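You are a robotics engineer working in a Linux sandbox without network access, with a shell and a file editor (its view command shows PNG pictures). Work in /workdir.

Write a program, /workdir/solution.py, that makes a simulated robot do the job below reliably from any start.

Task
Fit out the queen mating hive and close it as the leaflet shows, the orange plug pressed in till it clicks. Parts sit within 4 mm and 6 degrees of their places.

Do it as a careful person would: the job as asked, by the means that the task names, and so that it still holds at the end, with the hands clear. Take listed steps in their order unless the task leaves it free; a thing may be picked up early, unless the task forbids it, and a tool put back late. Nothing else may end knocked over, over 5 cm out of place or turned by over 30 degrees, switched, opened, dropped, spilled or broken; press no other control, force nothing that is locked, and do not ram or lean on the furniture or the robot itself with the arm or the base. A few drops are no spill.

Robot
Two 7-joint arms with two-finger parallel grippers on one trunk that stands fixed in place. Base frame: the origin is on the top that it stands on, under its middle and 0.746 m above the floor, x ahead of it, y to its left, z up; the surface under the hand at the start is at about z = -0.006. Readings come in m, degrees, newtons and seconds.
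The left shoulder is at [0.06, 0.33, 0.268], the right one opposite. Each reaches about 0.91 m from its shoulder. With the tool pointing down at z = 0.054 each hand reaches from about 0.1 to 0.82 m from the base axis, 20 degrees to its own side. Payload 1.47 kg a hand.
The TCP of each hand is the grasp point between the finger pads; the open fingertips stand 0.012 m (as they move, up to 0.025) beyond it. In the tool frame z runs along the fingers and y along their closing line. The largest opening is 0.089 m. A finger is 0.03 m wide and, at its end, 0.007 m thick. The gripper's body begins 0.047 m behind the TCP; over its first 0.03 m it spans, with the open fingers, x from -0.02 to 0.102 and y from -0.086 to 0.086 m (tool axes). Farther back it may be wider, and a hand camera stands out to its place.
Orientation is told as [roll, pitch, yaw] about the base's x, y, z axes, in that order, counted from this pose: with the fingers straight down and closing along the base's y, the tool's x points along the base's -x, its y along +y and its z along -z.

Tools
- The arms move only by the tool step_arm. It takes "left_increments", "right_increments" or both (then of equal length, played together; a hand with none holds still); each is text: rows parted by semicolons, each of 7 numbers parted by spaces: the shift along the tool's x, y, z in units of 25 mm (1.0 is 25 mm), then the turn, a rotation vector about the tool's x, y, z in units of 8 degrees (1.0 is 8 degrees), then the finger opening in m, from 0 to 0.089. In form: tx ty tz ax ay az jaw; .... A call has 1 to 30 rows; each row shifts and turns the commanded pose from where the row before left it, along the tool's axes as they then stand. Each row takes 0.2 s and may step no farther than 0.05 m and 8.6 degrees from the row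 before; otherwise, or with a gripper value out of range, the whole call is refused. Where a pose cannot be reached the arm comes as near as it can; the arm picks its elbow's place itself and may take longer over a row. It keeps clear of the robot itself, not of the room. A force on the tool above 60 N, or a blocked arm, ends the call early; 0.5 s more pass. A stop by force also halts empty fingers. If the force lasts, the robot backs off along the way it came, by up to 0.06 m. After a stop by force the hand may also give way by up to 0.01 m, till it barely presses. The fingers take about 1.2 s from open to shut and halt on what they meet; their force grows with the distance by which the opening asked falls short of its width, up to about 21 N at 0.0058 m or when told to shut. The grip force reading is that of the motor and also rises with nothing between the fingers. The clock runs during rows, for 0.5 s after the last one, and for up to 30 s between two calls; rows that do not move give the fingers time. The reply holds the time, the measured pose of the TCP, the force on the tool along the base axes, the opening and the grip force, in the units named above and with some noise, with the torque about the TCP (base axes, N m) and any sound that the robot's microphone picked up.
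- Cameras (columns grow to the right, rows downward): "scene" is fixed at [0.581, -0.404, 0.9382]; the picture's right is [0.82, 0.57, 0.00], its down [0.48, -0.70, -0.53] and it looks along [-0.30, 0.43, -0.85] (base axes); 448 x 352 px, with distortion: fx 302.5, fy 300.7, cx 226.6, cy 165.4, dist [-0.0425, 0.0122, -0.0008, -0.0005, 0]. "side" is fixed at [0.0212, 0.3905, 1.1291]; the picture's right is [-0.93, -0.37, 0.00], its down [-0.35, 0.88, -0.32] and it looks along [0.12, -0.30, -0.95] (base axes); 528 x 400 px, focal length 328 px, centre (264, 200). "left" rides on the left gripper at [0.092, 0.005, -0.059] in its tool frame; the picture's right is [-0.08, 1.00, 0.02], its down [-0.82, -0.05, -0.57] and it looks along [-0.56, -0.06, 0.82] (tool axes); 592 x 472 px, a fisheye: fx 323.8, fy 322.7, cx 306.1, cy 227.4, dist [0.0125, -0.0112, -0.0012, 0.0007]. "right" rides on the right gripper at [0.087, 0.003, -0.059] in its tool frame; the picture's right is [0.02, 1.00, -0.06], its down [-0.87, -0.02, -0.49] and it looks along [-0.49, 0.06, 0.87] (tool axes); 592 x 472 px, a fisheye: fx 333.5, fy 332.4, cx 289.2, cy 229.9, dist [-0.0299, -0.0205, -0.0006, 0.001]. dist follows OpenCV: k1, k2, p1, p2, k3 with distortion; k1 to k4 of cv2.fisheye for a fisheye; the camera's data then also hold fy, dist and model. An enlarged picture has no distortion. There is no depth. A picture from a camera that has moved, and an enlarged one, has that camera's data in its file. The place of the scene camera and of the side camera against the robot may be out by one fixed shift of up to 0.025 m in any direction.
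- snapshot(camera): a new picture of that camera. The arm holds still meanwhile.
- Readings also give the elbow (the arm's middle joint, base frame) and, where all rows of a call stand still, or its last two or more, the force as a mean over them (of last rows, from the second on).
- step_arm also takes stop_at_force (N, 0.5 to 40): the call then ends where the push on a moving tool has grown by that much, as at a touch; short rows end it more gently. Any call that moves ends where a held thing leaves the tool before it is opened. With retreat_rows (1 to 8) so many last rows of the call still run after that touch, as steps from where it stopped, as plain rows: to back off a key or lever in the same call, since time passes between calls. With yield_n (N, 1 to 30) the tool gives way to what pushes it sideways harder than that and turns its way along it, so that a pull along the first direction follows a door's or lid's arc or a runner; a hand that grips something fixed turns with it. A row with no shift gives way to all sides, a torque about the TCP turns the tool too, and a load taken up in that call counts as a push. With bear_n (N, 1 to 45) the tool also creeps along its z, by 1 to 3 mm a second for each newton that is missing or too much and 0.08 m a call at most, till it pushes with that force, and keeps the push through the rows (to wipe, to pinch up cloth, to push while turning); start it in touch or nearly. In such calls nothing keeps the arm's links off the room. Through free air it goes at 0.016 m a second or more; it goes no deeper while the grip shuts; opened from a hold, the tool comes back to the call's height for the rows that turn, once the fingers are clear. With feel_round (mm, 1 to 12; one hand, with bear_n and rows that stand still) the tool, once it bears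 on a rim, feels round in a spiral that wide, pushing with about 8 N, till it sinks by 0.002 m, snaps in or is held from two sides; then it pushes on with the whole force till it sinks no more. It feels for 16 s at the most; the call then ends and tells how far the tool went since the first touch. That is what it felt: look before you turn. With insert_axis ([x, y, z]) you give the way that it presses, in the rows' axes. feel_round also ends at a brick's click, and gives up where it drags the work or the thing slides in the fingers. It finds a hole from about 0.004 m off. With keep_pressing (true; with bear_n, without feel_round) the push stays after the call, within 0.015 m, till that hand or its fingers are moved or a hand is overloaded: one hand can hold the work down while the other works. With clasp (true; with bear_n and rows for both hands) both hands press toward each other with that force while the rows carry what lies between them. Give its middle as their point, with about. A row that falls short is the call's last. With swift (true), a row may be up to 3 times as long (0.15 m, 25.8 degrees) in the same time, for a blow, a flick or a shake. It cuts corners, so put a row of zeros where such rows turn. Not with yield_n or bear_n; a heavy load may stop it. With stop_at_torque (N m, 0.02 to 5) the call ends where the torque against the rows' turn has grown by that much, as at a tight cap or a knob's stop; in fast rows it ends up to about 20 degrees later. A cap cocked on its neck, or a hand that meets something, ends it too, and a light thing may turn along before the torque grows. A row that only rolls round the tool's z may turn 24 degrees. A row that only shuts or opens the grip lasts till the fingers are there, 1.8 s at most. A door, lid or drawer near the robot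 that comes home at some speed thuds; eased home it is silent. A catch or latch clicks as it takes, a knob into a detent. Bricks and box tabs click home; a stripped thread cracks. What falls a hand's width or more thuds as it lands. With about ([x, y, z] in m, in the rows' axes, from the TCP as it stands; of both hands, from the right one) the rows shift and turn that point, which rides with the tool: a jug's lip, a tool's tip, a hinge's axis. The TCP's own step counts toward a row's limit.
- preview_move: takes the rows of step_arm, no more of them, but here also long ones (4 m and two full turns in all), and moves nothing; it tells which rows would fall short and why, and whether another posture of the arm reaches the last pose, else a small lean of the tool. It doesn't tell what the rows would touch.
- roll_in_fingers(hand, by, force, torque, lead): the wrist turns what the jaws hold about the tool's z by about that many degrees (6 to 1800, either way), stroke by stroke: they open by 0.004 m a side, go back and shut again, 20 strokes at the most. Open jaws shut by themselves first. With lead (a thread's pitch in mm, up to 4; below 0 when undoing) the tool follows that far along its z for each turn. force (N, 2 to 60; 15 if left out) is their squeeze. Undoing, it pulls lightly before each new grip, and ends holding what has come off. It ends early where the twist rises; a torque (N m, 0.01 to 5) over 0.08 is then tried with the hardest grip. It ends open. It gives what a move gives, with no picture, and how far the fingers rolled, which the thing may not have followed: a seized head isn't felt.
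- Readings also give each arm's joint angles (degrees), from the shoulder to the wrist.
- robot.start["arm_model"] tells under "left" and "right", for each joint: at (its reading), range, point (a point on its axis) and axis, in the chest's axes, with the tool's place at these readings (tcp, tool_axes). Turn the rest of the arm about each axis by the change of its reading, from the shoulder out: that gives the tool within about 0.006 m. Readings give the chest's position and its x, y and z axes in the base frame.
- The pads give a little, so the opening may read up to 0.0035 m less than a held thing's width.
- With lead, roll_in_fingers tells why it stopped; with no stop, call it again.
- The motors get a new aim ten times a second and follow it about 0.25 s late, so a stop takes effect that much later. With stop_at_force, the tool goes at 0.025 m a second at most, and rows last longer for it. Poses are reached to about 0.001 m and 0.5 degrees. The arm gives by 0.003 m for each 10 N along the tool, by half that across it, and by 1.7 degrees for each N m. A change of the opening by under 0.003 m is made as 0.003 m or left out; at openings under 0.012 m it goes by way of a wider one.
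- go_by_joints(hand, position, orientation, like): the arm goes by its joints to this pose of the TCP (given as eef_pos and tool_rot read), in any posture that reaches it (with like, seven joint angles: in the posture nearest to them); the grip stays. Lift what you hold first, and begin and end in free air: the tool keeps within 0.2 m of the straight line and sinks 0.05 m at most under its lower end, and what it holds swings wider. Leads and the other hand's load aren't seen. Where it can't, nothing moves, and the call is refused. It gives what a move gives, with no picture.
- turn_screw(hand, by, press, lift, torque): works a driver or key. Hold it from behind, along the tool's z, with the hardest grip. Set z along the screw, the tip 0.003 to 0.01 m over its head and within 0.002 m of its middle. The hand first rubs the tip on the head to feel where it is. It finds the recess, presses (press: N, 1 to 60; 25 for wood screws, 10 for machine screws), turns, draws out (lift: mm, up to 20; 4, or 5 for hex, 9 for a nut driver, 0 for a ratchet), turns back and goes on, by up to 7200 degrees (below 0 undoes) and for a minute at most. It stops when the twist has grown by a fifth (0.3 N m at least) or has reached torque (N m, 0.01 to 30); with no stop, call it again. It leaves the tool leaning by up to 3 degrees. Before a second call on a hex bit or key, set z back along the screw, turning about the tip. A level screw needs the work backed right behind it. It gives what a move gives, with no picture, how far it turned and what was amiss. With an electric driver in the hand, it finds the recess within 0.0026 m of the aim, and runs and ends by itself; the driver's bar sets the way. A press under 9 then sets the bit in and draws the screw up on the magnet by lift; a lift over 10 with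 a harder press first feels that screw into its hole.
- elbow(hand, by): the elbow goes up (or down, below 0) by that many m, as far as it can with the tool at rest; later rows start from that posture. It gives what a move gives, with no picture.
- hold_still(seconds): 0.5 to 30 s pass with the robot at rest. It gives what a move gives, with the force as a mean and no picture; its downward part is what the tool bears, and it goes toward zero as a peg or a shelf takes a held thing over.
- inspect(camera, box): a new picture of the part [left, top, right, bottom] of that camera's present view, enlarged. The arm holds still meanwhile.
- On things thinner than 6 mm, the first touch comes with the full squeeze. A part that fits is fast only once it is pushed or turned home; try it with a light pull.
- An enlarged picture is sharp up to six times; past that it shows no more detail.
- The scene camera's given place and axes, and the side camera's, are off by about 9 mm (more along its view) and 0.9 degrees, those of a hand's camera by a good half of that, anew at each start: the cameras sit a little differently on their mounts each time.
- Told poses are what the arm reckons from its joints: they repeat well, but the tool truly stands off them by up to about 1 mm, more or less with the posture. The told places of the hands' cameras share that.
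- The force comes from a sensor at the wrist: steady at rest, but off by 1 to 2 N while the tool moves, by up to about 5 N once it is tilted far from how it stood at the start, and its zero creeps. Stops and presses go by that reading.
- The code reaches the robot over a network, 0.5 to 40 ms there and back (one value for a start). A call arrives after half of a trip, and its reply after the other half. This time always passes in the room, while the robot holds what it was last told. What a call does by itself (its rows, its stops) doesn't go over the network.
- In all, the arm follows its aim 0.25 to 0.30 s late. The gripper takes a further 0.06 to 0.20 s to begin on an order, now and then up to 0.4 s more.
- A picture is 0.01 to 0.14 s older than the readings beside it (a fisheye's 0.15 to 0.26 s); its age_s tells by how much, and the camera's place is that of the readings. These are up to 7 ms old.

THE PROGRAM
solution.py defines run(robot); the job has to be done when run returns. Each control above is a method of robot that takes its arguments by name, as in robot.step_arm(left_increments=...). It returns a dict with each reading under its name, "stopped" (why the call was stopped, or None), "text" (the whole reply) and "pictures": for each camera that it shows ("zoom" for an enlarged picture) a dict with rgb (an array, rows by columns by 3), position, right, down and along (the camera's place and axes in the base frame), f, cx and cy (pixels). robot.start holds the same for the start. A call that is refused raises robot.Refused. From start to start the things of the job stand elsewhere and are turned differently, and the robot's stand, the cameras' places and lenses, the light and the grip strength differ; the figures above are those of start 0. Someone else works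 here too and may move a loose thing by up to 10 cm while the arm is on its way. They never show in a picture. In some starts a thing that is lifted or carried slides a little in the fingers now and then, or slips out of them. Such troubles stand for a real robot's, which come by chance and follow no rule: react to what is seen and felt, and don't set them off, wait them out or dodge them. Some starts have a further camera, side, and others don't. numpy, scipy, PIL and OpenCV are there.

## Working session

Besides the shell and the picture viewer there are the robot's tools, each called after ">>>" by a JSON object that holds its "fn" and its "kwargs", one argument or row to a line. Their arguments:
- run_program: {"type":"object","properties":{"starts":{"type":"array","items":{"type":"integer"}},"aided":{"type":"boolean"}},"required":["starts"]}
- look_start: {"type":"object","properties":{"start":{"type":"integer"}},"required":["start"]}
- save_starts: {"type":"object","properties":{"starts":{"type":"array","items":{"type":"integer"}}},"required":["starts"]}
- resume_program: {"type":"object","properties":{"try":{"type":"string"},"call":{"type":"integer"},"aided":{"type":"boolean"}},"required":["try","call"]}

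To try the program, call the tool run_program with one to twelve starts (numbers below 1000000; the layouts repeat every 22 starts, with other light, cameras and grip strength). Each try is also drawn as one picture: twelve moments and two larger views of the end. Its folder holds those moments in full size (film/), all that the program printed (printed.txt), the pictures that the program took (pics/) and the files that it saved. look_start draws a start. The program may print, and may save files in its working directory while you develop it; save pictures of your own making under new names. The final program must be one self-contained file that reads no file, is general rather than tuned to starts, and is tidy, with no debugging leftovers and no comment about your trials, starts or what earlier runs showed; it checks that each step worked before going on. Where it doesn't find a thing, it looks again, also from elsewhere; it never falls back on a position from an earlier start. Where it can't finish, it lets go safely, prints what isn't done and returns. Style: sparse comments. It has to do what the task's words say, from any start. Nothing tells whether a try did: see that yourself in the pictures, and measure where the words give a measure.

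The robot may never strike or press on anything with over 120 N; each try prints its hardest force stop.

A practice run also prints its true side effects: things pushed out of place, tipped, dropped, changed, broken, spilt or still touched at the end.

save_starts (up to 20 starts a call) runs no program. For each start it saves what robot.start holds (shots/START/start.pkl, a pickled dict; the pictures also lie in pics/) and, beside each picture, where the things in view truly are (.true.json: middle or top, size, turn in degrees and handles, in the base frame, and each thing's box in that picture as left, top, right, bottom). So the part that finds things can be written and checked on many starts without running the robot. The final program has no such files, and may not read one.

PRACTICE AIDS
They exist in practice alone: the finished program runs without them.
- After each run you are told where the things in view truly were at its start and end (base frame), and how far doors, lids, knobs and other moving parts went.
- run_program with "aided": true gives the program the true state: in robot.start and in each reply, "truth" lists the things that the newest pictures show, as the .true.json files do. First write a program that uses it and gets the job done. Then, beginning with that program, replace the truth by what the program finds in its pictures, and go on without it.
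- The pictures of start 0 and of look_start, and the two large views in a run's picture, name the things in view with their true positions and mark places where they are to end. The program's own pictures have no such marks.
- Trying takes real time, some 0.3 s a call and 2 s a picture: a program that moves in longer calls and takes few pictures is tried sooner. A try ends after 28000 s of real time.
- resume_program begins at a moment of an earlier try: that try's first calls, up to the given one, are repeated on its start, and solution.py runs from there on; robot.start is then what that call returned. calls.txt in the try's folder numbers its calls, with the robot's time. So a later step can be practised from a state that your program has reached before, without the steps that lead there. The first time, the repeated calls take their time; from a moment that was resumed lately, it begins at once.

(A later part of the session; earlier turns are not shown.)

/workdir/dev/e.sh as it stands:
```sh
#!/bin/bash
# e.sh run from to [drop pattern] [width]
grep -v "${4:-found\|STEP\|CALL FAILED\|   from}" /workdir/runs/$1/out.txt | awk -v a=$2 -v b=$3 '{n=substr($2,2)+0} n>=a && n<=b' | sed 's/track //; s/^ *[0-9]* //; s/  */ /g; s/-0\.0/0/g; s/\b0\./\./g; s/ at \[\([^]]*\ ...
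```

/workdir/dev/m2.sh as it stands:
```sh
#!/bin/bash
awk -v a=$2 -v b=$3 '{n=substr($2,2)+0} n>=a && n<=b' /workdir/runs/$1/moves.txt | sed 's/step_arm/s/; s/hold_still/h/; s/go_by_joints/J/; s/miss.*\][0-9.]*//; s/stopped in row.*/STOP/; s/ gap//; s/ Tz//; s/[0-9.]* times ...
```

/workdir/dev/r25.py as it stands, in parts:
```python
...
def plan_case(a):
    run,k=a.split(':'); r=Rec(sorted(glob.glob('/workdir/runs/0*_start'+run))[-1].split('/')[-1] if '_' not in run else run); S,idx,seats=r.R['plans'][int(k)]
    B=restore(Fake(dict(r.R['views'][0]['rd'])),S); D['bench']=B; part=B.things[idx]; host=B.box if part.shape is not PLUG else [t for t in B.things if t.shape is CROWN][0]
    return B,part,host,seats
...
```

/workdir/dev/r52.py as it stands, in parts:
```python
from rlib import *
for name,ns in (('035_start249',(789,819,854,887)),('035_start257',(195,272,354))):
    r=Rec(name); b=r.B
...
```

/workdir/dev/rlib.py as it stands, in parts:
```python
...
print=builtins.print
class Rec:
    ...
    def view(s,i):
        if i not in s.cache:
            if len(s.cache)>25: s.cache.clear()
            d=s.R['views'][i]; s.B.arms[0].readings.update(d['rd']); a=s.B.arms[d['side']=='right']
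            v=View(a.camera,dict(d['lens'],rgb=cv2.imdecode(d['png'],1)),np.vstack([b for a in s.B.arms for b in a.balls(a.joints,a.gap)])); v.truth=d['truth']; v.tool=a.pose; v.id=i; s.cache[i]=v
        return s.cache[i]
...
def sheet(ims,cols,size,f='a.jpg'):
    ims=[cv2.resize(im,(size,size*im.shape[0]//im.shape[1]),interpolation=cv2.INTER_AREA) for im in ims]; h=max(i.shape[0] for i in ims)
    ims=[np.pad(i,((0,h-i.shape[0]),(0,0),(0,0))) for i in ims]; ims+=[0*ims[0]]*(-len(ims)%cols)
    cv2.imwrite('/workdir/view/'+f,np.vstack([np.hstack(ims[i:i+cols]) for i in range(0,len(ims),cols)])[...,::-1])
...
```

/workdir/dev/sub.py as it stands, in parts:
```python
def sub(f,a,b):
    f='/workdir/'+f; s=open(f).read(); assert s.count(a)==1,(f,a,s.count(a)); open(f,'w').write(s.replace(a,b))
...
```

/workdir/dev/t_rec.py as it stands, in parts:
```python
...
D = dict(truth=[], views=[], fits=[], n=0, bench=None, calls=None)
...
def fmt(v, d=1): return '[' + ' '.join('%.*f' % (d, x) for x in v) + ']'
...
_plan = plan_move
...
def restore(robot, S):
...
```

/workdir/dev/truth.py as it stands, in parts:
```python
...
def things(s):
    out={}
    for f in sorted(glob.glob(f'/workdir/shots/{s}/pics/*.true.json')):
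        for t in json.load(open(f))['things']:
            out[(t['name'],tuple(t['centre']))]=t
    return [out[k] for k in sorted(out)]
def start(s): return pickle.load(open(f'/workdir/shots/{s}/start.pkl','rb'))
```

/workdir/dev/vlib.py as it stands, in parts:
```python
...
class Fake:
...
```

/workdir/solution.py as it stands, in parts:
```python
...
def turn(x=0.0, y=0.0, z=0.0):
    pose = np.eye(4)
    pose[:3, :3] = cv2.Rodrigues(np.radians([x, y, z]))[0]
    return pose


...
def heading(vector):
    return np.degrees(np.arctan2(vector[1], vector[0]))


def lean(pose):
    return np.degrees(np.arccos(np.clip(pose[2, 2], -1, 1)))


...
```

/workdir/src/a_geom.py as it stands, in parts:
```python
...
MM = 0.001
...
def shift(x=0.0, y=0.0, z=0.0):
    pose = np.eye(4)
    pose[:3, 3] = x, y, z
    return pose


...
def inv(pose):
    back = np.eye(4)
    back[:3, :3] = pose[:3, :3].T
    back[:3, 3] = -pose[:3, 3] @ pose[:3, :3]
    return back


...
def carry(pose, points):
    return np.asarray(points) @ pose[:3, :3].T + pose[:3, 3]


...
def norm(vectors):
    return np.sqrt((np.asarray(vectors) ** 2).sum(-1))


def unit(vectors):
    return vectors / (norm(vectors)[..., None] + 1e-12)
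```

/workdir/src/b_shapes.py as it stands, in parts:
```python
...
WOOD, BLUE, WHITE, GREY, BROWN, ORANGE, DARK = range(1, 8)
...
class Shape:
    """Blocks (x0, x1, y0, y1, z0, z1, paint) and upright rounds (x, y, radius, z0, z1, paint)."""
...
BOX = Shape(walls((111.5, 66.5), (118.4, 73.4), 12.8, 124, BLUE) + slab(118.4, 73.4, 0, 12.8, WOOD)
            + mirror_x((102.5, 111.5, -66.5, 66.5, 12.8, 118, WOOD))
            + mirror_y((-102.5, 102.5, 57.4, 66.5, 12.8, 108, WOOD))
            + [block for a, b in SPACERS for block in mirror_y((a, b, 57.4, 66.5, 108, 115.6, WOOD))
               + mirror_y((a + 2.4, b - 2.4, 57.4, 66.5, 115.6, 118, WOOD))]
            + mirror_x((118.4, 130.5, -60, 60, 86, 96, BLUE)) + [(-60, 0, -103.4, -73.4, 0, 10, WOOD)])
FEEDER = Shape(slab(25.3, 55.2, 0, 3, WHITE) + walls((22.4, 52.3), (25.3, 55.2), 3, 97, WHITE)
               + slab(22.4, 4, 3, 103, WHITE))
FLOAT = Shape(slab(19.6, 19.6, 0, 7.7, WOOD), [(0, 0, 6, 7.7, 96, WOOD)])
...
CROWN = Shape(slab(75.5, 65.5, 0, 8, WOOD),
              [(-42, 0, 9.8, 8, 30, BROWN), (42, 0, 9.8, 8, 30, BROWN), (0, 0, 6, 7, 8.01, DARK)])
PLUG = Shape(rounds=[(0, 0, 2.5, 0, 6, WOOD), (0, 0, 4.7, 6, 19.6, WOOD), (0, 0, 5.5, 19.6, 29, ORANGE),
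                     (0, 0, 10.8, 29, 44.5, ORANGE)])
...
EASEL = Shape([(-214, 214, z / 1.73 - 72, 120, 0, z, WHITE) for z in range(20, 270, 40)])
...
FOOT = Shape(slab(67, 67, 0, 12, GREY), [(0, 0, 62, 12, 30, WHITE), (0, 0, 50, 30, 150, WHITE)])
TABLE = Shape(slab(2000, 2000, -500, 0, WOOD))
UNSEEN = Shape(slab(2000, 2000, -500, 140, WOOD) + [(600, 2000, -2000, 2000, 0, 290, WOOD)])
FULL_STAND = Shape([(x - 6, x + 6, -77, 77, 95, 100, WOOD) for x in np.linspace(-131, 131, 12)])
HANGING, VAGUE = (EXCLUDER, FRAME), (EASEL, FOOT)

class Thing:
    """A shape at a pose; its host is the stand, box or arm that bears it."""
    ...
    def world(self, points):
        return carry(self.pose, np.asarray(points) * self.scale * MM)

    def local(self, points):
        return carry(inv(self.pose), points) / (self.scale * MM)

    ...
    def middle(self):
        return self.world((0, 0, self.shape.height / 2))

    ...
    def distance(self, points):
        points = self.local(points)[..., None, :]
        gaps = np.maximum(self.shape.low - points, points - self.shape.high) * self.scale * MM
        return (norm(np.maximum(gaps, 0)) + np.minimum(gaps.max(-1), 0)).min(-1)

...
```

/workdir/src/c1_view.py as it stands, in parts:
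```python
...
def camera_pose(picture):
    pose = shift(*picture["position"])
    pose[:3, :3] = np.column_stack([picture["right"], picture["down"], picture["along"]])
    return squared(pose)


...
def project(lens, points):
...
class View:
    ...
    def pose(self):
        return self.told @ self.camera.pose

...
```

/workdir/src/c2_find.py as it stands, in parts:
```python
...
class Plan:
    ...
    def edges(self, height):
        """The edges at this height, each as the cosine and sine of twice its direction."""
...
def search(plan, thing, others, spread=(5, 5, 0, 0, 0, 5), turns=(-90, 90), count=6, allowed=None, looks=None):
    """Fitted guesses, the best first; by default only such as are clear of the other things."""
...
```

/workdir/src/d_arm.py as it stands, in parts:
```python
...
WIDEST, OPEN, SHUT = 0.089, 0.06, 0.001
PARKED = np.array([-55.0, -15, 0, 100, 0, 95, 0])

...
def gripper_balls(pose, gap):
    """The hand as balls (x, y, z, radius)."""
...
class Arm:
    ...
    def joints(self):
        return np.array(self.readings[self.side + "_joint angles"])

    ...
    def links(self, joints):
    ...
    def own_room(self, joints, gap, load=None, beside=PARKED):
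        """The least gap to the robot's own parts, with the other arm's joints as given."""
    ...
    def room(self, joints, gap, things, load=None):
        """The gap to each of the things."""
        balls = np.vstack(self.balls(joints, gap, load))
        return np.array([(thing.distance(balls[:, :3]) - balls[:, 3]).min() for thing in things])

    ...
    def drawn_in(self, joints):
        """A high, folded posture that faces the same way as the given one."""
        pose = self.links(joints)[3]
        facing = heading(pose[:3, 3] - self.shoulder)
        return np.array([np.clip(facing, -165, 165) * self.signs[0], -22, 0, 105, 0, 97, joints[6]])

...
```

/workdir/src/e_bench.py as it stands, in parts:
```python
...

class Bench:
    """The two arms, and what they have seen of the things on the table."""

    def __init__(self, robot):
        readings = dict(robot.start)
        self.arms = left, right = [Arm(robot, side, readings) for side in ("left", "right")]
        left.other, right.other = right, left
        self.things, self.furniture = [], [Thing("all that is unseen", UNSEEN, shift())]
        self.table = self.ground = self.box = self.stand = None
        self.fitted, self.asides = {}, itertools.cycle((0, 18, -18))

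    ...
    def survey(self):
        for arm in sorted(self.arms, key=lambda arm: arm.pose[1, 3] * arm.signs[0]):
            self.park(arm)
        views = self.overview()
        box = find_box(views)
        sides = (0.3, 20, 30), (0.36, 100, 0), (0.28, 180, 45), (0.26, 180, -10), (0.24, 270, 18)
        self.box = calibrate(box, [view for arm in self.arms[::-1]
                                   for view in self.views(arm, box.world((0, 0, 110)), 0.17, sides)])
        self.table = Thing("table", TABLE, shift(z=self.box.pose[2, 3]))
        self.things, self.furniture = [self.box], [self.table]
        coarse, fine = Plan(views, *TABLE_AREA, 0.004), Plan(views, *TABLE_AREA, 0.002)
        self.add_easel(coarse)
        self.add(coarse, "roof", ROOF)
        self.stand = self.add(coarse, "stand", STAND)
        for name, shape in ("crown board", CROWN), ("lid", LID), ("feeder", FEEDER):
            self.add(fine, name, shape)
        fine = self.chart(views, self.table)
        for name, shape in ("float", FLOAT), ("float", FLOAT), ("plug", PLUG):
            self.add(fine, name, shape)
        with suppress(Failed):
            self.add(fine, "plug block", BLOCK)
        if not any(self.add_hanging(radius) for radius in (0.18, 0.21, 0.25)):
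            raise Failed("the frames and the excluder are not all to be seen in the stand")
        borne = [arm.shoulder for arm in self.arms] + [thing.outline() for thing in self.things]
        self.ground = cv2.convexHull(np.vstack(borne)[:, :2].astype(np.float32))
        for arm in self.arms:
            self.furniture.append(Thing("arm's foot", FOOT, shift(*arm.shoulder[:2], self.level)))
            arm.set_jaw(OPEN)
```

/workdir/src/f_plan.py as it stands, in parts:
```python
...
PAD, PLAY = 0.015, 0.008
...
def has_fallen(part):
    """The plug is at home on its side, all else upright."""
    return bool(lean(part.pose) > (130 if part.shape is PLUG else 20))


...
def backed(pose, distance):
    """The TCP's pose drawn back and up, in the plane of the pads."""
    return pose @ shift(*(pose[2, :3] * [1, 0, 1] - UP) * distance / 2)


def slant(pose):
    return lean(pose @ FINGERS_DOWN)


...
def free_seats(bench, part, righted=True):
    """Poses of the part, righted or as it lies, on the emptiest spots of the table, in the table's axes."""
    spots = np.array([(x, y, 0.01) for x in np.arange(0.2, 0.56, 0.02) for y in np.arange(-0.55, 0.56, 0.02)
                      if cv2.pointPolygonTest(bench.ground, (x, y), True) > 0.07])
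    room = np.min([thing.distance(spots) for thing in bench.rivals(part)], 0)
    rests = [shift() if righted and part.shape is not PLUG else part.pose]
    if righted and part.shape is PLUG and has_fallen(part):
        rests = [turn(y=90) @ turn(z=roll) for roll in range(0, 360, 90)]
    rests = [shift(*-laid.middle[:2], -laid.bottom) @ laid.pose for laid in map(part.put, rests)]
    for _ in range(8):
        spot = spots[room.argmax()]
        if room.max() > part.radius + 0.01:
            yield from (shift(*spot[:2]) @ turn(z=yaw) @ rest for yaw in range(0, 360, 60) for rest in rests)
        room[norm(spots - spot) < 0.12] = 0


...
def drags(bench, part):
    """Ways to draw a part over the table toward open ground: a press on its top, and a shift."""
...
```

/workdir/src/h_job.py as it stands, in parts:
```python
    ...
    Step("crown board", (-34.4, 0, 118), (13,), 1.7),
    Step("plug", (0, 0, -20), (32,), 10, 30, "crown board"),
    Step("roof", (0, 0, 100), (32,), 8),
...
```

```bash
cd /workdir/dev; cat r25.py; echo ----; cat o_fall.py; echo ---; sed -n 96,100p ../src/b_shapes.py; sed -n 109,159p ../src/b_shapes.py; cd ..; dev/e.sh 035_start249 600 712 "found\|STEP\|CALL FAILED\|   from\| box " | head -30; grep PLAN runs/035_start249/out.txt | tail -12 | cut -c1-90
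```

```text
from rlib import *
import collections
solution.log=lambda *a:None
def plan_case(a):
    run,k=a.split(':'); r=Rec(sorted(glob.glob('/workdir/runs/0*_start'+run))[-1].split('/')[-1] if '_' not in run else run); S,idx,seats=r.R['plans'][int(k)]
    B=restore(Fake(dict(r.R['views'][0]['rd'])),S); D['bench']=B; part=B.things[idx]; host=B.box if part.shape is not PLUG else [t for t in B.things if t.shape is CROWN][0]
    return B,part,host,seats
if __name__=='__main__':
  for a in sys.argv[1:]:
    B,part,host,seats=plan_case(a); things=B.obstacles(part); G=[g for g in grips(part) if slant(part.pose@g.pose)<70]; why=collections.Counter(); t0=time.process_time()
    for g in G:
        p=part.pose@g.pose; bad=[t.name for t in [part]+things if not hand_fits(p,g.width+PLAY,[t])]
        why[bad[0] if bad else 'w%d/%d/%d'%(round(g.width/MM),slant(p),slant(g.pose)) if stations(B,p,g.width+PLAY,things,part) else 'arm']+=1
    try: m=solution._plan(B,part,host,seats); d='%s%s w%d c%.1f'%(m.arm.side[0],'*%d'%lean(m.seat) if m.host is B.table else 'H' if m.start.giver else '',(m.start.giver or m).grip.width/MM,m.cost)
    except AttributeError: d='NONE '+str([(round(slant(p.pose)),fmt(w/MM,0)) for p,w in itertools.islice(drags(B,part),1)])
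    print(a,part.name,fmt(part.middle/MM,0),'axis',fmt(part.pose[:3,2]),d,'%.0fs'%(time.process_time()-t0),dict(why.most_common(9)))
----
from o_plan import *
def upto(s,k):
    B=bench_of(s)
    for a in B.arms: B.furniture.append(Thing("foot",FOOT,shift(*a.shoulder[:2],B.level)))
    for st in ALL_STEPS[:k+1]:
        part=[t for t in B.things if t.name==NAMES[st.name] and t.host is not B.box][0]; seats=[shift(*np.array(st.place)*B.box.scale*MM)@turn(z=a) for a in range(0,360,st.symmetry)]
        if st is not ALL_STEPS[k]: part.pose=B.box.pose@seats[0]; part.host=B.box
    return B,part,seats
def lay(B,part,rest,rng,near):
    for _ in range(2000):
        R=turn(z=rng.uniform(0,360))@turn(*rest); t=part.put(R); p=near[:2]+rng.normal(size=2)*.1
        t=part.put(shift(*(p-t.middle[:2]),B.level-t.bottom)@R)
        if cv2.pointPolygonTest(B.ground,tuple(map(float,p)),True)>0 and not any(overlap(t,o,-.002) for o in B.rivals(part)): part.pose,part.host=t.pose,None; return
def desc(B,part,m): return '%s%s %d/%d c%.1f'%(m.arm.side[0],'*%d'%lean(m.seat) if m.host is B.table else 'H' if m.start.giver else '',slant(part.pose@(m.start.giver or m).grip.pose),slant(m.seat@m.grip.pose),m.cost)
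if __name__=='__main__':
  CASES={'float':(1,(0,99)),'feederS':(0,(0,90)),'feederE':(0,(90,0)),'feederU':(0,(0,180)),'excl':(3,(0,88)),'frame':(5,(0,88)),'lidU':(8,(0,155)),'crownU':(9,(160,0)),'roofU':(11,(165,0))}
  for name in sys.argv[1].split(','):
    k,rest=CASES[name]; out=[]
    for s in map(int,sys.argv[2:]):
        B,part,seats=upto(s,k); rng=np.random.default_rng(s); lay(B,part,rest,rng,(part.middle+B.box.middle)/2); t0=time.process_time()
        try: d=desc(B,part,solution._plan(B,part,B.box,seats))
        except AttributeError: d='NONE'+'+drag'*len(list(itertools.islice(drags(B,part),1)))
        out.append('%d:%s %.0fs'%(s,d,time.process_time()-t0))
    builtins.print(name,*out,sep=' | ',flush=True)
---
ROOF = Shape(walls((121, 76), (129, 83.8), 0, 57.5, WHITE) + slab(129.8, 84.5, 57.5, 59.5, GREY)
             + slab(49.5, 10.3, 59.5, 82, BROWN))
BLOCK = Shape(slab(20, 19, 0, 38, WOOD))
LEAFLET = Shape(slab(216, 155, 0, 1, WHITE))
EASEL = Shape([(-214, 214, z / 1.73 - 72, 120, 0, z, WHITE) for z in range(20, 270, 40)])
class Thing:
    """A shape at a pose; its host is the stand, box or arm that bears it."""

    def __init__(self, name, shape, pose, scale=1.0):
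        self.name, self.shape, self.pose, self.scale = name, shape, squared(pose), scale * np.ones(3)
        self.score = self.sureness = 0.0
        self.host, self.home, self.pinched, self.missed = None, self.pose, False, []

    def put(self, pose):
        return Thing(self.name, self.shape, pose, self.scale)

    def at(self, x=0.0, y=0.0, z=0.0):
        return self.pose @ shift(*np.array([x, y, z]) * self.scale * MM)

    def world(self, points):
        return carry(self.pose, np.asarray(points) * self.scale * MM)

    def local(self, points):
        return carry(inv(self.pose), points) / (self.scale * MM)

    @property
    def middle(self):
        return self.world((0, 0, self.shape.height / 2))

    @property
    def radius(self):
        return norm(self.outline() - self.middle).max()

    @property
    def bottom(self):
        return self.world(self.shape.creases[:, :3])[:, 2].min()

    def distance(self, points):
        points = self.local(points)[..., None, :]
        gaps = np.maximum(self.shape.low - points, points - self.shape.high) * self.scale * MM
        return (norm(np.maximum(gaps, 0)) + np.minimum(gaps.max(-1), 0)).min(-1)

    def outline(self):
        ranges = zip(self.shape.low.min(0), self.shape.high.max(0))
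        return self.world(list(itertools.product(*[np.linspace(a, b, 3) for a, b in ranges])))

    def edges(self, eye, others=()):
        """The edge points that show from the eye, and their directions."""
        edges = self.shape.edges(self.local(eye))
        points, along = self.world(edges[:, :3]), edges[:, 3:] @ self.pose[:3, :3].T
        for thing in (self, *others):
            rays, towards = unit(points - eye), unit(thing.middle - eye)
            hidden = rays @ towards > (unit(thing.outline() - eye) @ towards).min()
            hidden[hidden] = thing.shape.hides(thing.local(eye), thing.local(points[hidden]))
            points, along = points[~hidden], along[~hidden]
        return points, along
#600 108 crown board .42 d [.3 -.2 -.5] [.1 0 .3] err - 
#600 PLAN 11 plug left to crown board slant 45/30 drop 5 cost 1.6 
#605 109 plug .31 d [-1.3 -2.0 .0] [0 .0 -1.1] err - 
#608 110 plug .26 d [-.5 0 .0] [0 .0 .0] err - 
#620 112 crown board .44 d [.0 .8 0] [0 0 0] err - 
#620 113 plug held .55 d [1.5 -.1 2.7] [.0 5.4 .0] v1 0s err -
#624 115 crown board .51 d [-.3 .8 0] [0 .0 0] err - 
#624 116 plug held .55 d [.4 .1 .9] [0 .9 .0] v1 0s err -
#649 118 crown board .51 d [.5 -.6 0] [0 .0 -.3] err - 
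#649 119 plug held .45 d [-2.2 .1 .6] [-.3 11.3 0] v2 1s err -
#674 121 crown board .38 d [-.5 -.3 0] [0 .0 .0] err - 
#674 122 plug held .49 d [.1 .2 .8] [0 -.2 .0] v2 0s err -
#695 SAY plug: the plug does not go in
#710 124 feeder .00 d [.0 .0 .0] [.0 .0 .0] err - NOT SEEN
#710 125 float .00 d [.0 .0 .0] [.0 .0 .0] err - NOT SEEN
#710 126 float .00 d [.0 .0 .0] [.0 .0 .0] err - NOT SEEN
#710 127 excluder .11 d [0 .2 0] [0 .0 .1] err - NOT SEEN
#710 128 frame .00 d [.0 -1.3 .0] [0 .0 .1] err - NOT SEEN
#710 129 frame .00 d [.0 .0 .0] [.0 .0 .0] err - NOT SEEN
#710 130 frame .48 d [.0 -.8 0] [.0 0 .0] err - 
#710 131 frame .00 d [0 -1.2 .0] [0 .0 .2] err - NOT SEEN
#710 132 lid .53 d [0 -.2 .7] [-.2 .3 .1] err - 
#710 133 crown board .59 d [-1.7 .6 .4] [-.2 .2 .1] err - 
#710 PLAN 12 plug left to table slant 0/0 drop 0 cost 1.2 
 892 #571 PLAN 10 crown board  right to box slant 15/15 drop 0 cost 0.3 
 936 #600 PLAN 11 plug  left to crown board slant 45/30 drop 5 cost 1.6 
1076 #710 PLAN 12 plug  left to table slant 0/0 drop 0 cost 1.2 
1102 #726 PLAN 13 plug  right to crown board slant 47/0 drop 0 cost 0.6 
1145 #751 PLAN 14 plug  right to crown board slant 60/30 drop 5 cost 1.9 
1226 #781 PLAN 15 plug  right to crown board slant 56/30 drop 5 cost 1.9 
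1311 #811 PLAN 16 plug  right to crown board slant 55/30 drop 5 cost 3.0 
1398 #846 PLAN 17 plug  right to crown board slant 61/30 drop 5 cost 2.9 
1485 #879 PLAN 18 plug  right to crown board slant 62/30 drop 5 cost 3.0 
1576 #913 PLAN 19 plug  left to crown board slant 64/30 drop 5 cost 3.4 
1678 #959 PLAN 20 plug  left to crown board slant 0/29 drop 6 cost 2.5 
1734 #995 PLAN 21 roof  left to box slant 0/0 drop 0 cost 0.0 
```

```bash
cd /workdir; dev/m2.sh 035_start249 609 640 | grep -v " h "; echo; dev/m2.sh 035_start249 650 656;  dev/e.sh 035_start249 914 1000 "found\|STEP\|CALL FAILED\|   from\|frame\|float\|feeder\|exclu" | head -24
```

```text
 954 #609 l s [558 88 56.5] [0.0 0.8 0.0] 28.8 0.04 
 956 #610 l s [550 78 23.2] [-0.2 0.9 -0.1] 28.8 0.06 
 957 #611 l s [550 78 23.2] [-0.3 0.8 0.1] 28.8 0.06 
 958 #612 l s [550 78 23.2] [-0.2 0.6 0.3] 28.8 0.05 
 959 #613 l s [550 77 21.9] [-0.1 0.8 0.0] 28.8 0.04 
 961 #615 l s [549 78 22.4] [-0.2 0.9 -0.1] 20.4 0.07 
 962 #616 l s [549 78 37.5] [-0.3 0.8 -0.3] 20.4 0.07 
 965 #617 l s [549 77 212.5] [0.1 0.8 -0.4] 20.4 0.04 
 969 #618 l J [405 -8 230.5] [-0.2 0.6 -0.3] 20.4 0.02 
 970 #620 l snapshot [404 -9 230.6] [-0.4 0.7 -0.3] 20.4 0.00 taken
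 973 #621 l s [404 -8 183.4] [-0.2 0.5 -0.3] 20.4 0.03 
 974 #622 l s [404 -8 158.8] [-0.2 0.6 -0.3] 20.4 0.03 
 976 #624 l snapshot [404 -8 158.8] [-0.4 0.6 -0.3] 20.4 0.00 taken
 976 #625 l s [404 -8 157.9] [-0.4 0.6 -0.6] 20.4 0.03 
 977 #626 l s [404 -8 158.0] [-0.2 0.3 -0.1] 20.4 0.00 
 980 #627 l s [404 -9 138.1] [-0.7 0.5 0.1] 20.4 0.04 STOP
 981 #628 l s [404 -8 138.3] [-0.2 0.4 -0.1] 20.4 0.01 
 982 #629 l s [404 -8 138.2] [-0.3 0.5 0.2] 20.4 0.02 STOP
 983 #630 l s [404 -8 138.1] [-2.2 1.1 2.6] 20.4 0.02 
 984 #631 l s [404 -8 138.1] [-0.9 0.9 0.6] 20.4 0.00 STOP
 985 #632 l s [404 -8 138.1] [-1.9 0.4 2.8] 20.4 0.00 
 986 #633 l s [404 -8 138.1] [-0.4 0.7 0.6] 20.4 0.03 STOP
 987 #634 l s [404 -8 138.2] [-2.3 1.9 0.7] 20.4 0.02 
 988 #635 l s [404 -9 138.2] [-0.6 0.9 0.2] 20.4 0.01 STOP
 989 #636 l s [404 -9 138.1] [-0.6 1.4 2.6] 20.4 0.02 
 990 #637 l s [404 -9 138.1] [-0.5 0.7 0.7] 20.4 0.02 STOP
 991 #638 l s [404 -8 138.0] [-1.6 -0.1 2.2] 20.4 0.01 
 992 #639 l s [404 -8 138.1] [-0.1 1.1 0.3] 20.4 0.04 STOP
 993 #640 l s [402 -7 138.0] [0.3 1.7 2.2] 20.4 0.02 

1006 #650 l s [409 -9 156.6] [-0.4 0.5 -0.4] 20.4 0.02 
1007 #651 l s [410 -10 156.1] [-0.5 0.4 -0.4] 20.4 0.00 
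1008 #652 l s [409 -9 156.4] [-0.4 0.5 -0.6] 20.4 0.03 
1010 #653 l s [410 -10 137.0] [-0.3 0.6 0.3] 20.4 0.03 STOP
1011 #654 l s [409 -9 136.8] [0.5 -0.3 2.2] 20.4 0.05 
1012 #655 l s [409 -9 136.8] [-0.2 0.3 0.5] 20.4 0.04 STOP
1014 #656 l s [410 -10 136.8] [-1.5 0.3 2.3] 20.4 0.03 
#916 146 plug .36 d [-.3 -.2 .0] [0 .0 .1] err - 
#919 147 plug .61 d [.3 .9 .0] [0 .0 -.3] err - 
#929 148 box .06 d [4.4 -1.1 .0] [.0 .0 1.5] err - NOT SEEN
#929 149 crown board .05 d [3.1 1.9 0] [.0 0 .1] err - NOT SEEN
#929 150 crown board .05 d [3.1 1.9 0] [.0 0 .1] err - NOT SEEN
#929 151 plug held .59 d [.5 .0 .3] [0 -.9 0] v1 0s err -
#934 152 box .06 d [4.9 -.8 .0] [.0 .0 1.3] err - NOT SEEN
#934 153 box .12 d [5.0 2.7 .0] [0 0 2.1] err - NOT SEEN
#934 154 crown board .04 d [3.0 2.0 0] [.0 0 0] err - NOT SEEN
#934 155 crown board .05 d [-.9 -1.4 0] [.0 .0 -.4] err - NOT SEEN
#934 156 crown board .04 d [3.0 2.0 0] [.0 0 0] err - NOT SEEN
#934 157 crown board .05 d [-.9 -1.4 0] [.0 .0 -.4] err - NOT SEEN
#934 158 plug held .63 d [-.2 0 -.5] [.0 .5 0] v2 0s err -
#934 SAY plug: the box is not where it was
#959 PLAN 20 plug left to crown board slant 0/29 drop 6 cost 2.5 
#965 159 box .63 d [1.3 -.1 0] [.0 .0 -.1] err - 
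#965 160 crown board .41 d [.1 -.2 .0] [0 0 -.1] err - 
#965 161 plug held .58 d [.1 .0 .3] [0 -.3 0] v1 0s err -
#969 162 box .56 d [.1 -.5 0] [.0 .0 0] err - 
#969 163 crown board .45 d [.1 .3 .0] [0 .0 .0] err - 
#969 164 plug held .57 d [.0 .2 .3] [0 .3 0] v1 0s err -
#978 165 box .57 d [-.1 -.6 0] [0 0 -.1] err - 
#978 166 crown board .39 d [-.5 1.3 0] [0 0 .2] err - 
#978 167 plug .72 d [-.6 1.5 1.1] [-.3 -.7 .0] err - 
```

```bash
cd /workdir/dev; grep -n "^def \|^class " vlib.py; grep -n "def " ../src/c1_view.py; cat > r56.py <<'E'
from rlib import *
r=Rec('035_start257')
T=Thing('t',Shape([(-125,60,-32,32,62,100,DARK)],[(0,0,56,0,60,DARK)]),shift())
ids=[]
for i,d in enumerate(r.R['views']):
    L=d['lens']; v=-np.array(L['position'])+[0,0,.06]
    if unit(v)@L['along']>.85: ids.append(i)
print(ids)
ims=[]
for i in [34,48]+ids[1:40:max(1,len(ids)//4)][:4]:
    v=r.view(i); im=v.lens['rgb'].copy(); P=T.world(T.shape.edges(T.local(v.pose[:3,3]))[:,:3])
    for u in project(v.lens,carry(inv(v.pose),P)): cv2.circle(im,(int(u[0]),int(u[1])),1,(255,0,0),-1)
    ims.append(im)
sheet(ims,3,440)
E
python3 r56.py
```

```text
7:class Fake:
9:def load(path,cal=None):
16:def draw(v,things,k=2,mask=True,crop=None):
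28:def edge_stats(pairs,sym=(0,1),reach=1.5,minn=150):
52:def loadcal(s):
3:def camera_pose(picture):
12:    def __init__(self, picture, tool):
19:def project(lens, points):
33:    def __init__(self, camera, picture, balls):
47:    def pose(self):
51:    def eye(self):
54:    def pixels(self, points):
58:    def sample(image, pixels):
62:    def shows(self, points, pixels):
65:    def covers(self, thing):
68:    def without(self, known):
77:    def grain(self, blur):
83:    def match(self, grain, points, along):
89:    def edges_near(self, thing, others, reach):
[3, 7, 9, 16, 31, 33, 36, 37, 38, 39, 40, 41, 43, 44, 45, 46, 47, 50, 51, 52, 53, 54, 55, 57, 58, 59, 60, 61, 64, 65, 66, 67, 68, 69, 71, 72, 73, 75]
```

View /workdir/view/a.jpg

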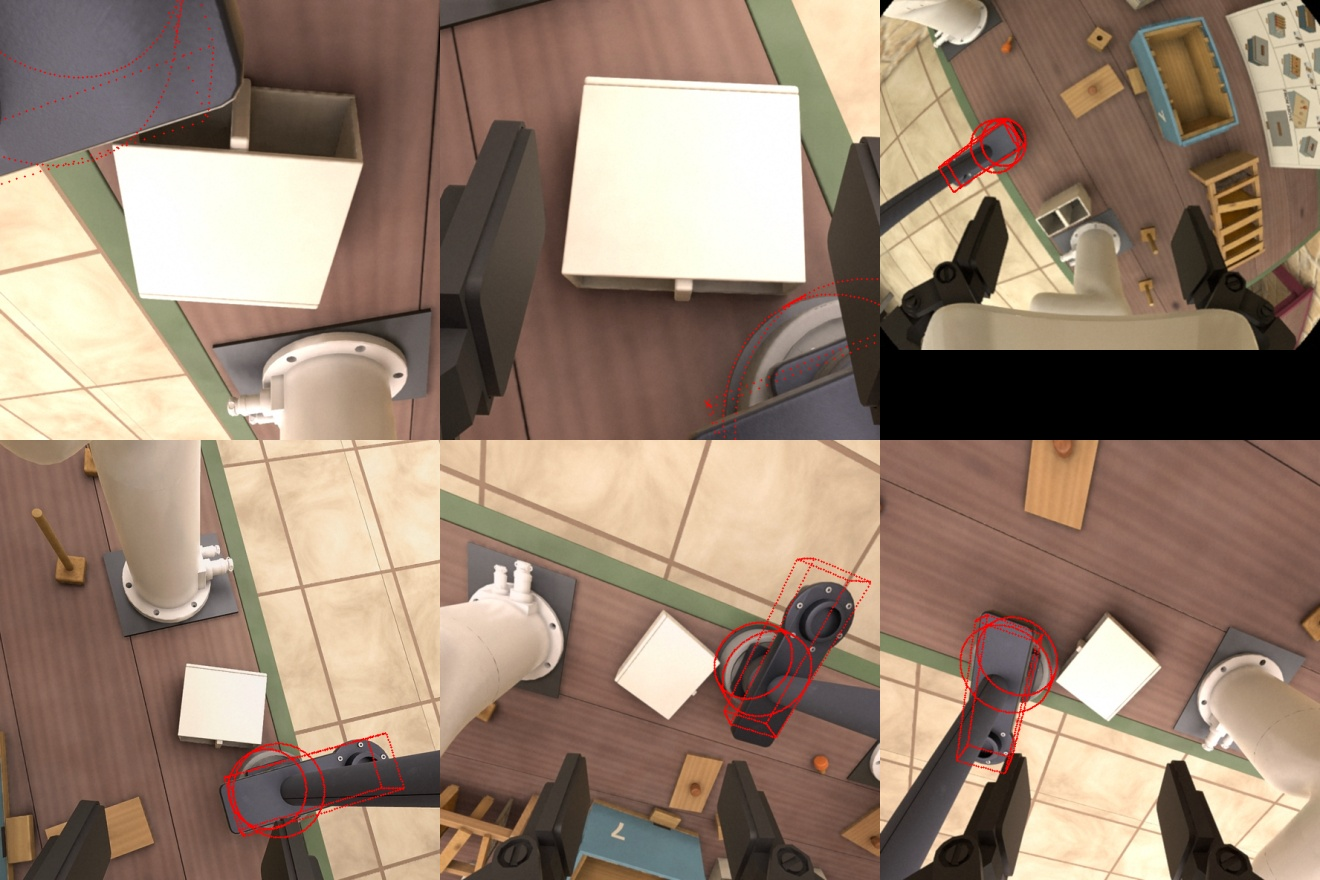

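```bash
cd /workdir/dev; cat > r57.py <<'E'
from r25 import *
r=Rec('035_start257')
T=Thing('t',Shape([(-125,68,-32,32,62,105,DARK)],[(0,0,55,0,60,DARK)]),shift())
def gapto(p,g):
    B=gripper_balls(p,g); d=T.distance(B[:,:3])-B[:,3]; k=d.argmin(); return '%.0f ball %d %s fingers %.0f'%(d[k]*1e3,k,fmt(B[k]*1e3,0),1e3*d[B[:,3]<.011].min())
for n,pos,g in ((151,(60.9,-59.3,129.5),.06),(151,(59.2,-63.3,74),.016),(232,(64.5,-48.4,95),.06),(232,(63.9,-50,86.9),.016),(313,(63.1,-51.6,89.3),.016),(379,(60,-60,133.5),.06)):
    i=[i for i,d in enumerate(r.R['views']) if d['n']==n][0]; p=r.view(i).tool.copy(); p[:3,3]=np.array(pos)*MM; print(n,pos,gapto(p,g))
for run in sorted(glob.glob('/workdir/runs/03[0345]_*/rec.pkl')):
    try: r=Rec(run.split('/')[-2])
    except Exception: continue
    for k,(S,idx,seats) in enumerate(r.R['plans'] or []):
        if norm(S['things'][idx][2][:2,3])<.125 and '257' not in run:
            B,part,host,seats=plan_case(run.split('/')[-2]+':%d'%k)
            if part.shape is FLOAT: host=[t for t in B.things if t.shape is FEEDER][0]
            m=solution._plan(B,part,host,seats)
            if m and m.start.pose is not None: print(run[14:26],k,part.name,fmt(part.middle*1e3,0),gapto(m.start.pose,m.grip.width+PLAY),'|',gapto(backed(m.start.pose,.04),.06))
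E
python3 r57.py
```

```text
151 (60.9, -59.3, 129.5) 10 ball 41 [31 -43 113 4] fingers 10
151 (59.2, -63.3, 74) -8 ball 47 [28 -28 112 15] fingers -4
232 (64.5, -48.4, 95) -12 ball 4 [38 -23 89 4] fingers -12
232 (63.9, -50, 86.9) -11 ball 21 [54 -31 95 10] fingers -11
313 (63.1, -51.6, 89.3) -10 ball 21 [53 -32 98 10] fingers -10
379 (60, -60, 133.5) 13 ball 40 [29 -46 112 4] fingers 13
030_start154 3 float [89 33 42] 0 ball 0 [72 29 78 4] fingers 0 | 14 ball 5 [66 8 122 4] fingers 14
033_start198 2 float [90 31 42] 1 ball 0 [73 26 78 4] fingers 1 | 14 ball 5 [68 6 122 4] fingers 14
034_start208 2 float [70 -65 37] 7 ball 46 [71 -48 110 10] fingers 7 | 6 ball 30 [68 -32 115 4] fingers 6
034_start230 2 float [70 -66 38] 8 ball 46 [71 -49 110 10] fingers 8 | 7 ball 25 [60 -32 116 4] fingers 7
035_start252 2 float [72 -68 37] 8 ball 25 [60 -54 71 4] fingers 8 | 7 ball 25 [61 -34 115 4] fingers 7
035_start274 3 float [70 -67 37] 7 ball 25 [58 -53 71 4] fingers 7 | 6 ball 25 [59 -33 115 4] fingers 6
```

```bash
cd /workdir/dev; cp ../solution.py /tmp/old_solution.py; PYTHONPATH=. python3 - <<'E'
from sub import sub
sub('src/b_shapes.py','TABLE = Shape(','TRUNK_FOOT = Shape([(-125, 62, -35, 35, 62, 112, DARK)], [(0, 0, 55, 0, 62, DARK)])\nTABLE = Shape(')
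sub('src/b_shapes.py','(EASEL, FOOT)','(EASEL, FOOT, TRUNK_FOOT)')
sub('src/d_arm.py','''        """The gap to each of the things."""
        balls = np.vstack(self.balls(joints, gap, load))
''','''        """The gap to each of the things; elbow and wrist get a wide berth, since the arm sways them by itself."""
        elbow, _, wrist, _ = self.links(joints)
        balls = np.vstack([*self.balls(joints, gap, load), (*elbow, 0.15), (*wrist, 0.095)])
''')
sub('src/d_arm.py','100, 0, 95, 0])','100, 0, 110, 0])')
sub('src/e_bench.py','''

class Bench:''','''

def room_walls(middle, reach):
    """The nearest that walls may stand: at this reach from the middle of the work, and clear of the parked arms."""
    poses = [shift(y=side * max(0.74, reach + side * middle)) @ turn(x=90 * side) for side in (1, -1)]
    return [Thing("wall", TABLE, pose) for pose in (*poses, shift(x=0.9) @ turn(y=-90))]


class Bench:''')
sub('src/e_bench.py','[Thing("all that is unseen", UNSEEN, shift())]','[Thing("all that is unseen", UNSEEN, shift()), *room_walls(0, 0)]')
sub('src/e_bench.py','''        self.things, self.furniture = [self.box], [self.table]
''','''        self.things, self.furniture = [self.box], [self.table, *room_walls(self.box.middle[1], 0.9)]
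''')
sub('src/e_bench.py','''        for arm in self.arms:
            self.furniture.append(Thing("arm's foot"''','''        self.furniture.append(Thing("trunk's foot", TRUNK_FOOT, shift()))
        for arm in self.arms:
            self.furniture.append(Thing("arm's foot"''')
sub('src/h_job.py','(32,), 10, 30','(32,), 12, 30')
sub('src/f_plan.py','''    if righted and part.shape is PLUG and has_fallen(part):
        rests = [turn(y=90) @ turn(z=roll) for roll in range(0, 360, 90)]
''','''    if righted and part.shape is PLUG and not 65 < lean(part.pose) < 105:
        rests = [turn(y=90) @ turn(z=roll - heading(part.pose[2])) for roll in range(0, 360, 90)]
''')
E
cd ..; ./build.sh t_common t_rec; cd dev; cat > r58.py <<'E'
from r25 import *
r=Rec('035_start257'); a=r.B.arms[0]
for q6 in 80,95,110:
    q=PARKED.copy(); q[5]=q6; ys=[]
    for q7 in range(-150,151,30): q[6]=q7; B=np.vstack(a.balls(q,.06)); ys.append((B[:,1]+B[:,3]).max())
    print(q6,a.links(q)[3][:3,2:].T.ravel(),a.links(q)[2],np.array(ys))
q=a.drawn_in(PARKED); print(a.links(q)[3][:3,2:].T.ravel(),a.links(q)[2])
E
python3 r58.py
```

```text
80 [ 0.15  0.21 -0.97  0.32  0.7   0.45] [0.24 0.58 0.67] [0.73 0.73 0.75 0.76 0.75 0.77 0.79 0.79 0.76 0.76 0.75]
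95 [-0.   -0.   -1.    0.28  0.65  0.42] [0.24 0.58 0.67] [0.7  0.7  0.71 0.72 0.71 0.74 0.76 0.75 0.72 0.72 0.71]
110 [-0.15 -0.21 -0.97  0.24  0.59  0.41] [0.24 0.58 0.67] [0.69 0.69 0.69 0.69 0.69 0.7  0.72 0.71 0.69 0.69 0.69]
[-0.    0.   -1.    0.26  0.61  0.43] [0.21 0.55 0.68]
```

```bash
cd /workdir/dev; cat > r59.py <<'E'
from r25 import *
import re
def case(r,k):
    S,idx,seats=r.R['plans'][k]; B=restore(Fake(dict(r.R['views'][0]['rd'])),S); D['bench']=B; part=B.things[idx]
    host=[t for t in B.things if t.shape is {PLUG:CROWN,FLOAT:FEEDER}.get(part.shape,BOX)][0]
    if not any(t.name=='wall' for t in B.furniture): B.furniture+=[*room_walls(B.box.middle[1],.9),Thing("trunk's foot", TRUNK_FOOT, shift())]
    return B,part,host,seats
if __name__=='__main__':
  for name in sys.argv[1:]:
    r=Rec('03[345]_start'+name); T=open(r.path+'/out.txt').read(); out=[]
    for k in range(len(r.R['plans'])):
        old=re.search(r'PLAN %d (.*)'%k,T).group(1); B,part,host,seats=case(r,k); part.pinched='pull' in old
        m=solution._plan(B,part,host,seats)
        new='%s %s to %s slant %.0f/%.0f drop %.0f cost %.1f'%('HANDOVER'*bool(m.start.giver),m.arm.side,m.host.name,slant(part.pose@m.grip.pose),slant(m.seat@m.grip.pose),m.drop/MM,m.cost)+(' pull %.1f'%m.start.pull if m.start.helper else '') if m else 'NONE'
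        oc=re.search(r'cost ([\d.]+)',old)
        if not m or not oc or abs(float(oc.group(1))-m.cost)>.25 or m.host.name not in old: out.append('   %d %s -> %s'%(k,old[:75],new))
    print(name,int(name)%22,len(r.R['plans']),*out,sep='\n' if out else ' ',flush=True)
E
(python3 r59.py 198 199 203 204 206 209 210 216 219 > /tmp/a.txt 2>&1 &) ; timeout 560 python3 r59.py 246 249 251 252 257 262 266 279 | paste -sd' ' | sed 's/    /\n  /g'; sleep 20; cat /tmp/a.txt | paste -sd' ' | sed 's/    /\n  /g'
```

```text
246 4 16
  12 plug  left to table slant 15/15 drop 0 cost 0.7  ->  left to crown board slant 62/30 drop 5 cost 2.9
  13 plug  right to crown board slant 60/30 drop 5 cost 1.8  ->  left to crown board slant 60/30 drop 5 cost 2.1
  14 plug  right to crown board slant 60/30 drop 5 cost 1.6  ->  left to crown board slant 60/30 drop 5 cost 2.1 249 7 22
  12 plug  left to table slant 0/0 drop 0 cost 1.2  ->  left to crown board slant 32/15 drop 0 cost 0.4
  14 plug  right to crown board slant 60/30 drop 5 cost 1.9  ->  left to crown board slant 60/30 drop 5 cost 2.4
  15 plug  right to crown board slant 56/30 drop 5 cost 1.9  ->  left to crown board slant 56/30 drop 5 cost 2.2
  16 plug  right to crown board slant 55/30 drop 5 cost 3.0  ->  left to crown board slant 55/30 drop 5 cost 2.2
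  17 plug  right to crown board slant 61/30 drop 5 cost 2.9  ->  left to crown board slant 61/30 drop 5 cost 2.4
  18 plug  right to crown board slant 62/30 drop 5 cost 3.0  ->  left to crown board slant 62/30 drop 5 cost 2.4
  19 plug  left to crown board slant 64/30 drop 5 cost 3.4  ->  left to crown board slant 62/30 drop 5 cost 2.4
  20 plug  left to crown board slant 0/29 drop 6 cost 2.5  ->  left to crown board slant 29/0 drop 0 cost 0.2 251 9 12
  10 plug  left to crown board slant 60/30 drop 5 cost 2.4  ->  left to table slant 30/30 drop 0 cost 1.5 252 10 12 257 15 9
  1 feeder  right to box slant 60/30 drop 0 cost 2.8  -> NONE
  2 feeder  right to table slant 30/60 drop 12 cost 8.7  -> NONE
  4 feeder  right to box slant 60/30 drop 0 cost 2.8  -> NONE
  5 feeder HANDOVER w8 s0 left to box slant 120/30 drop 0 cost 13.4  -> HANDOVER left to box slant 120/30 drop 0 cost 12.4
  6 feeder  right to table slant 60/30 drop 17 cost 9.3  -> NONE
  7 feeder HANDOVER w8 s0 left to box slant 120/30 drop 0 cost 14.4  -> HANDOVER left to box slant 120/30 drop 0 cost 12.4
  8 feeder  right to table slant 30/60 drop 0 cost 5.6  -> NONE 262 20 13 266 2 13
  11 plug  right to crown board slant 45/30 drop 5 cost 1.9  ->  left to crown board slant 45/30 drop 5 cost 2.3 279 15 15
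198 0 14
  12 plug  left to crown board slant 60/30 drop 4 cost 2.2  ->  left to table slant 0/0 drop 0 cost 0.3 199 1 14
  12 plug  right to crown board slant 60/30 drop 4 cost 1.9  ->  left to crown board slant 60/30 drop 4 cost 2.3 203 5 15
  11 plug  left to crown board slant 60/30 drop 4 cost 2.2  ->  left to table slant 0/0 drop 0 cost 0.3
  13 plug  left to crown board slant 66/30 drop 4 cost 2.9  ->  left to crown board slant 64/30 drop 4 cost 2.0 204 6 24
  5 excluder  right to box slant 15/15 drop 8 cost 11.3  ->  right to box slant 15/15 drop 8 cost 1.3
  6 excluder  right to box slant 22/15 drop 8 cost 11.4  ->  right to box slant 22/15 drop 8 cost 1.4
  21 plug  left to table slant 30/30 drop 0 cost 2.0  ->  left to crown board slant 62/30 drop 3 cost 3.0
  22 plug  right to crown board slant 60/30 drop 3 cost 2.0  ->  left to crown board slant 60/30 drop 3 cost 2.4 206 8 15
  4 excluder  right to box slant 1/0 drop 6 cost 11.6  ->  right to box slant 1/0 drop 6 cost 1.6
  9 frame  right to box slant 1/0 drop 10 cost 4.5 pull 8.1 at [-72 -65 129] sl ->  right to box slant 1/0 drop 10 cost 6.6 pull 4.6 209 11 16
  5 excluder  left to box slant 0/3 drop 2 cost 1.1  ->  left to box slant 4/0 drop 5 cost 1.5
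  14 plug  right to crown board slant 60/30 drop 4 cost 2.5  ->  right to table slant 0/0 drop 0 cost 0.5
```

```bash
cd /workdir/dev; tail -n +22 /tmp/a.txt | paste -sd' ' | sed 's/    /\n  /g' | tail -8; cat r22.py; cat > r60.py <<'E'
from r59 import *
r=Rec('035_start257')
for k in 1,3:
    B,part,host,seats=case(r,k); t0=time.process_time()
    for n in range(3):
        d=list(itertools.islice(drags(B,part),1))
        if not d: print('no drag'); break
        p,w=d[0]; part.pose=shift(*w)@part.pose; m=solution._plan(B,part,host,seats)
        print(k,p.arm.side,'slant %.0f cost %.1f'%(slant(p.pose),p.cost),p.joints.round(),'elbow',p.arm.links(p.joints)[0],'own %.3f'%p.arm.own_room(p.joints,0),fmt(w/MM,0),m and (round(m.cost,1),m.host.name),'%.0fs'%(time.process_time()-t0))
        if m and m.cost<6: break
E
python3 r60.py
```

```text
8 15
  4 excluder  right to box slant 1/0 drop 6 cost 11.6  ->  right to box slant 1/0 drop 6 cost 1.6
  9 frame  right to box slant 1/0 drop 10 cost 4.5 pull 8.1 at [-72 -65 129] sl ->  right to box slant 1/0 drop 10 cost 6.6 pull 4.6 209 11 16
  5 excluder  left to box slant 0/3 drop 2 cost 1.1  ->  left to box slant 4/0 drop 5 cost 1.5
  14 plug  right to crown board slant 60/30 drop 4 cost 2.5  ->  right to table slant 0/0 drop 0 cost 0.5
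from rlib import *
import re
def cases(pat):
  for f in sorted(glob.glob(f'/workdir/runs/{pat}/rec.pkl')):
    name=f.split('/')[-2]; r=Rec(name); L=[l for l in open(r.path+'/out.txt') if 'RUMMAGE' in l]
    for k,((S,idx,n),l) in enumerate(zip(r.R['rums'] or [],L)):
        a,b=map(int,re.search(r'views (\d+)-(\d+)',l).groups())
        if b-a>4: continue
        yield r,name,k,S,idx,range(a,b+1)
def setup(r,S,idx,ids):
    B=restore(Fake(dict(r.R['views'][0]['rd'])),S); V=[r.view(i) for i in ids]; part=B.things[idx]
    if 'homes' in S: part.home=S['homes'][idx]
    T={(u['name'],*np.round(u['centre'],2)):u for v in V for u in v.truth if u['name']==NAMES.get(part.name)}.values()
    T=[u for u in T if all(norm(o.middle-u['centre'])>.012 for o in B.others(part) if o.shape is part.shape)]
    B.close_ups=lambda *a: V
    st=[s for s in ALL_STEPS if s.name==part.name][0]; host=[t for t in B.things if t.name==st.host][0]
    return B,V,part,T,host,shift(*np.multiply(st.place,host.scale[0]*MM))
if __name__=='__main__':
  solution.log=lambda *a:None
  for a in sys.argv[1:]:
   run,kk=a.split(':')
   for r,name,k,S,idx,ids in cases('0*_start'+run):
    if kk and str(k) not in kk.split(','): continue
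    B,V,part,T,host,seat=setup(r,S,idx,ids); D['bench']=B; t0=time.process_time(); far=T and norm((part.middle-T[0]['centre'])[:2]); F=[]
    solution.fit=lambda *a,**k:(F.append(solution._fit(*a,**k)),D.update(last=F[-1]),F[-1])[2]
    ok=B.rummage(part,part.middle if np.isscalar(r.R["rums"][k][2]) else r.R["rums"][k][2],host,seat); e=lambda t: norm(t.middle-truth_of(t,T)[0]['centre']) if T else 1; good=e(part)<.006; F=[f for f in F if f.shape is part.shape]
    print(run,k,part.name,'OK' if ok and good else 'WRONG' if ok else 'miss','far %.2f'%far if T else 'unseen',T and T[0]['tilt'],'%.0f'%lean(part.pose),'near %d/%d'%(sum(e(f)<.006 for f in F),len(F)),*['%.2f/%.0f/%.0f'%(f.score,e(f)/MM,lean(f.pose)) for f in F[-6:-2]],'%.0fs'%(time.process_time()-t0),flush=True)
1 left slant 0 cost 0.6 [  90.   11.    3.  132.   -1.   37. -116.] elbow [0.06 0.22 0.55] own 0.011 [85 -31 0] (np.float64(8.7), 'table') 3s
1 right slant 20 cost 0.8 [  67.  -26.   -8.  168.    8.   56. -155.] elbow [ 0.03 -0.41  0.55] own 0.065 [30 0 0] (np.float64(11.5), 'table') 6s
1 right slant 20 cost 0.8 [ 72. -27.   5. 169. -15.  53. 146.] elbow [ 0.03 -0.41  0.55] own 0.072 [28 -10 0] (np.float64(9.3), 'box') 17s
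3 right slant 20 cost 0.8 [  95.  -22.   -7.  165.    8.   55. -158.] elbow [ 0.07 -0.39  0.56] own 0.044 [85 -31 0] None 9s
3 right slant 20 cost 0.9 [  66.  -28.   -7.  169.    8.   56. -155.] elbow [ 0.03 -0.42  0.55] own 0.059 [28 10 0] (np.float64(4.5), 'table') 22s
```

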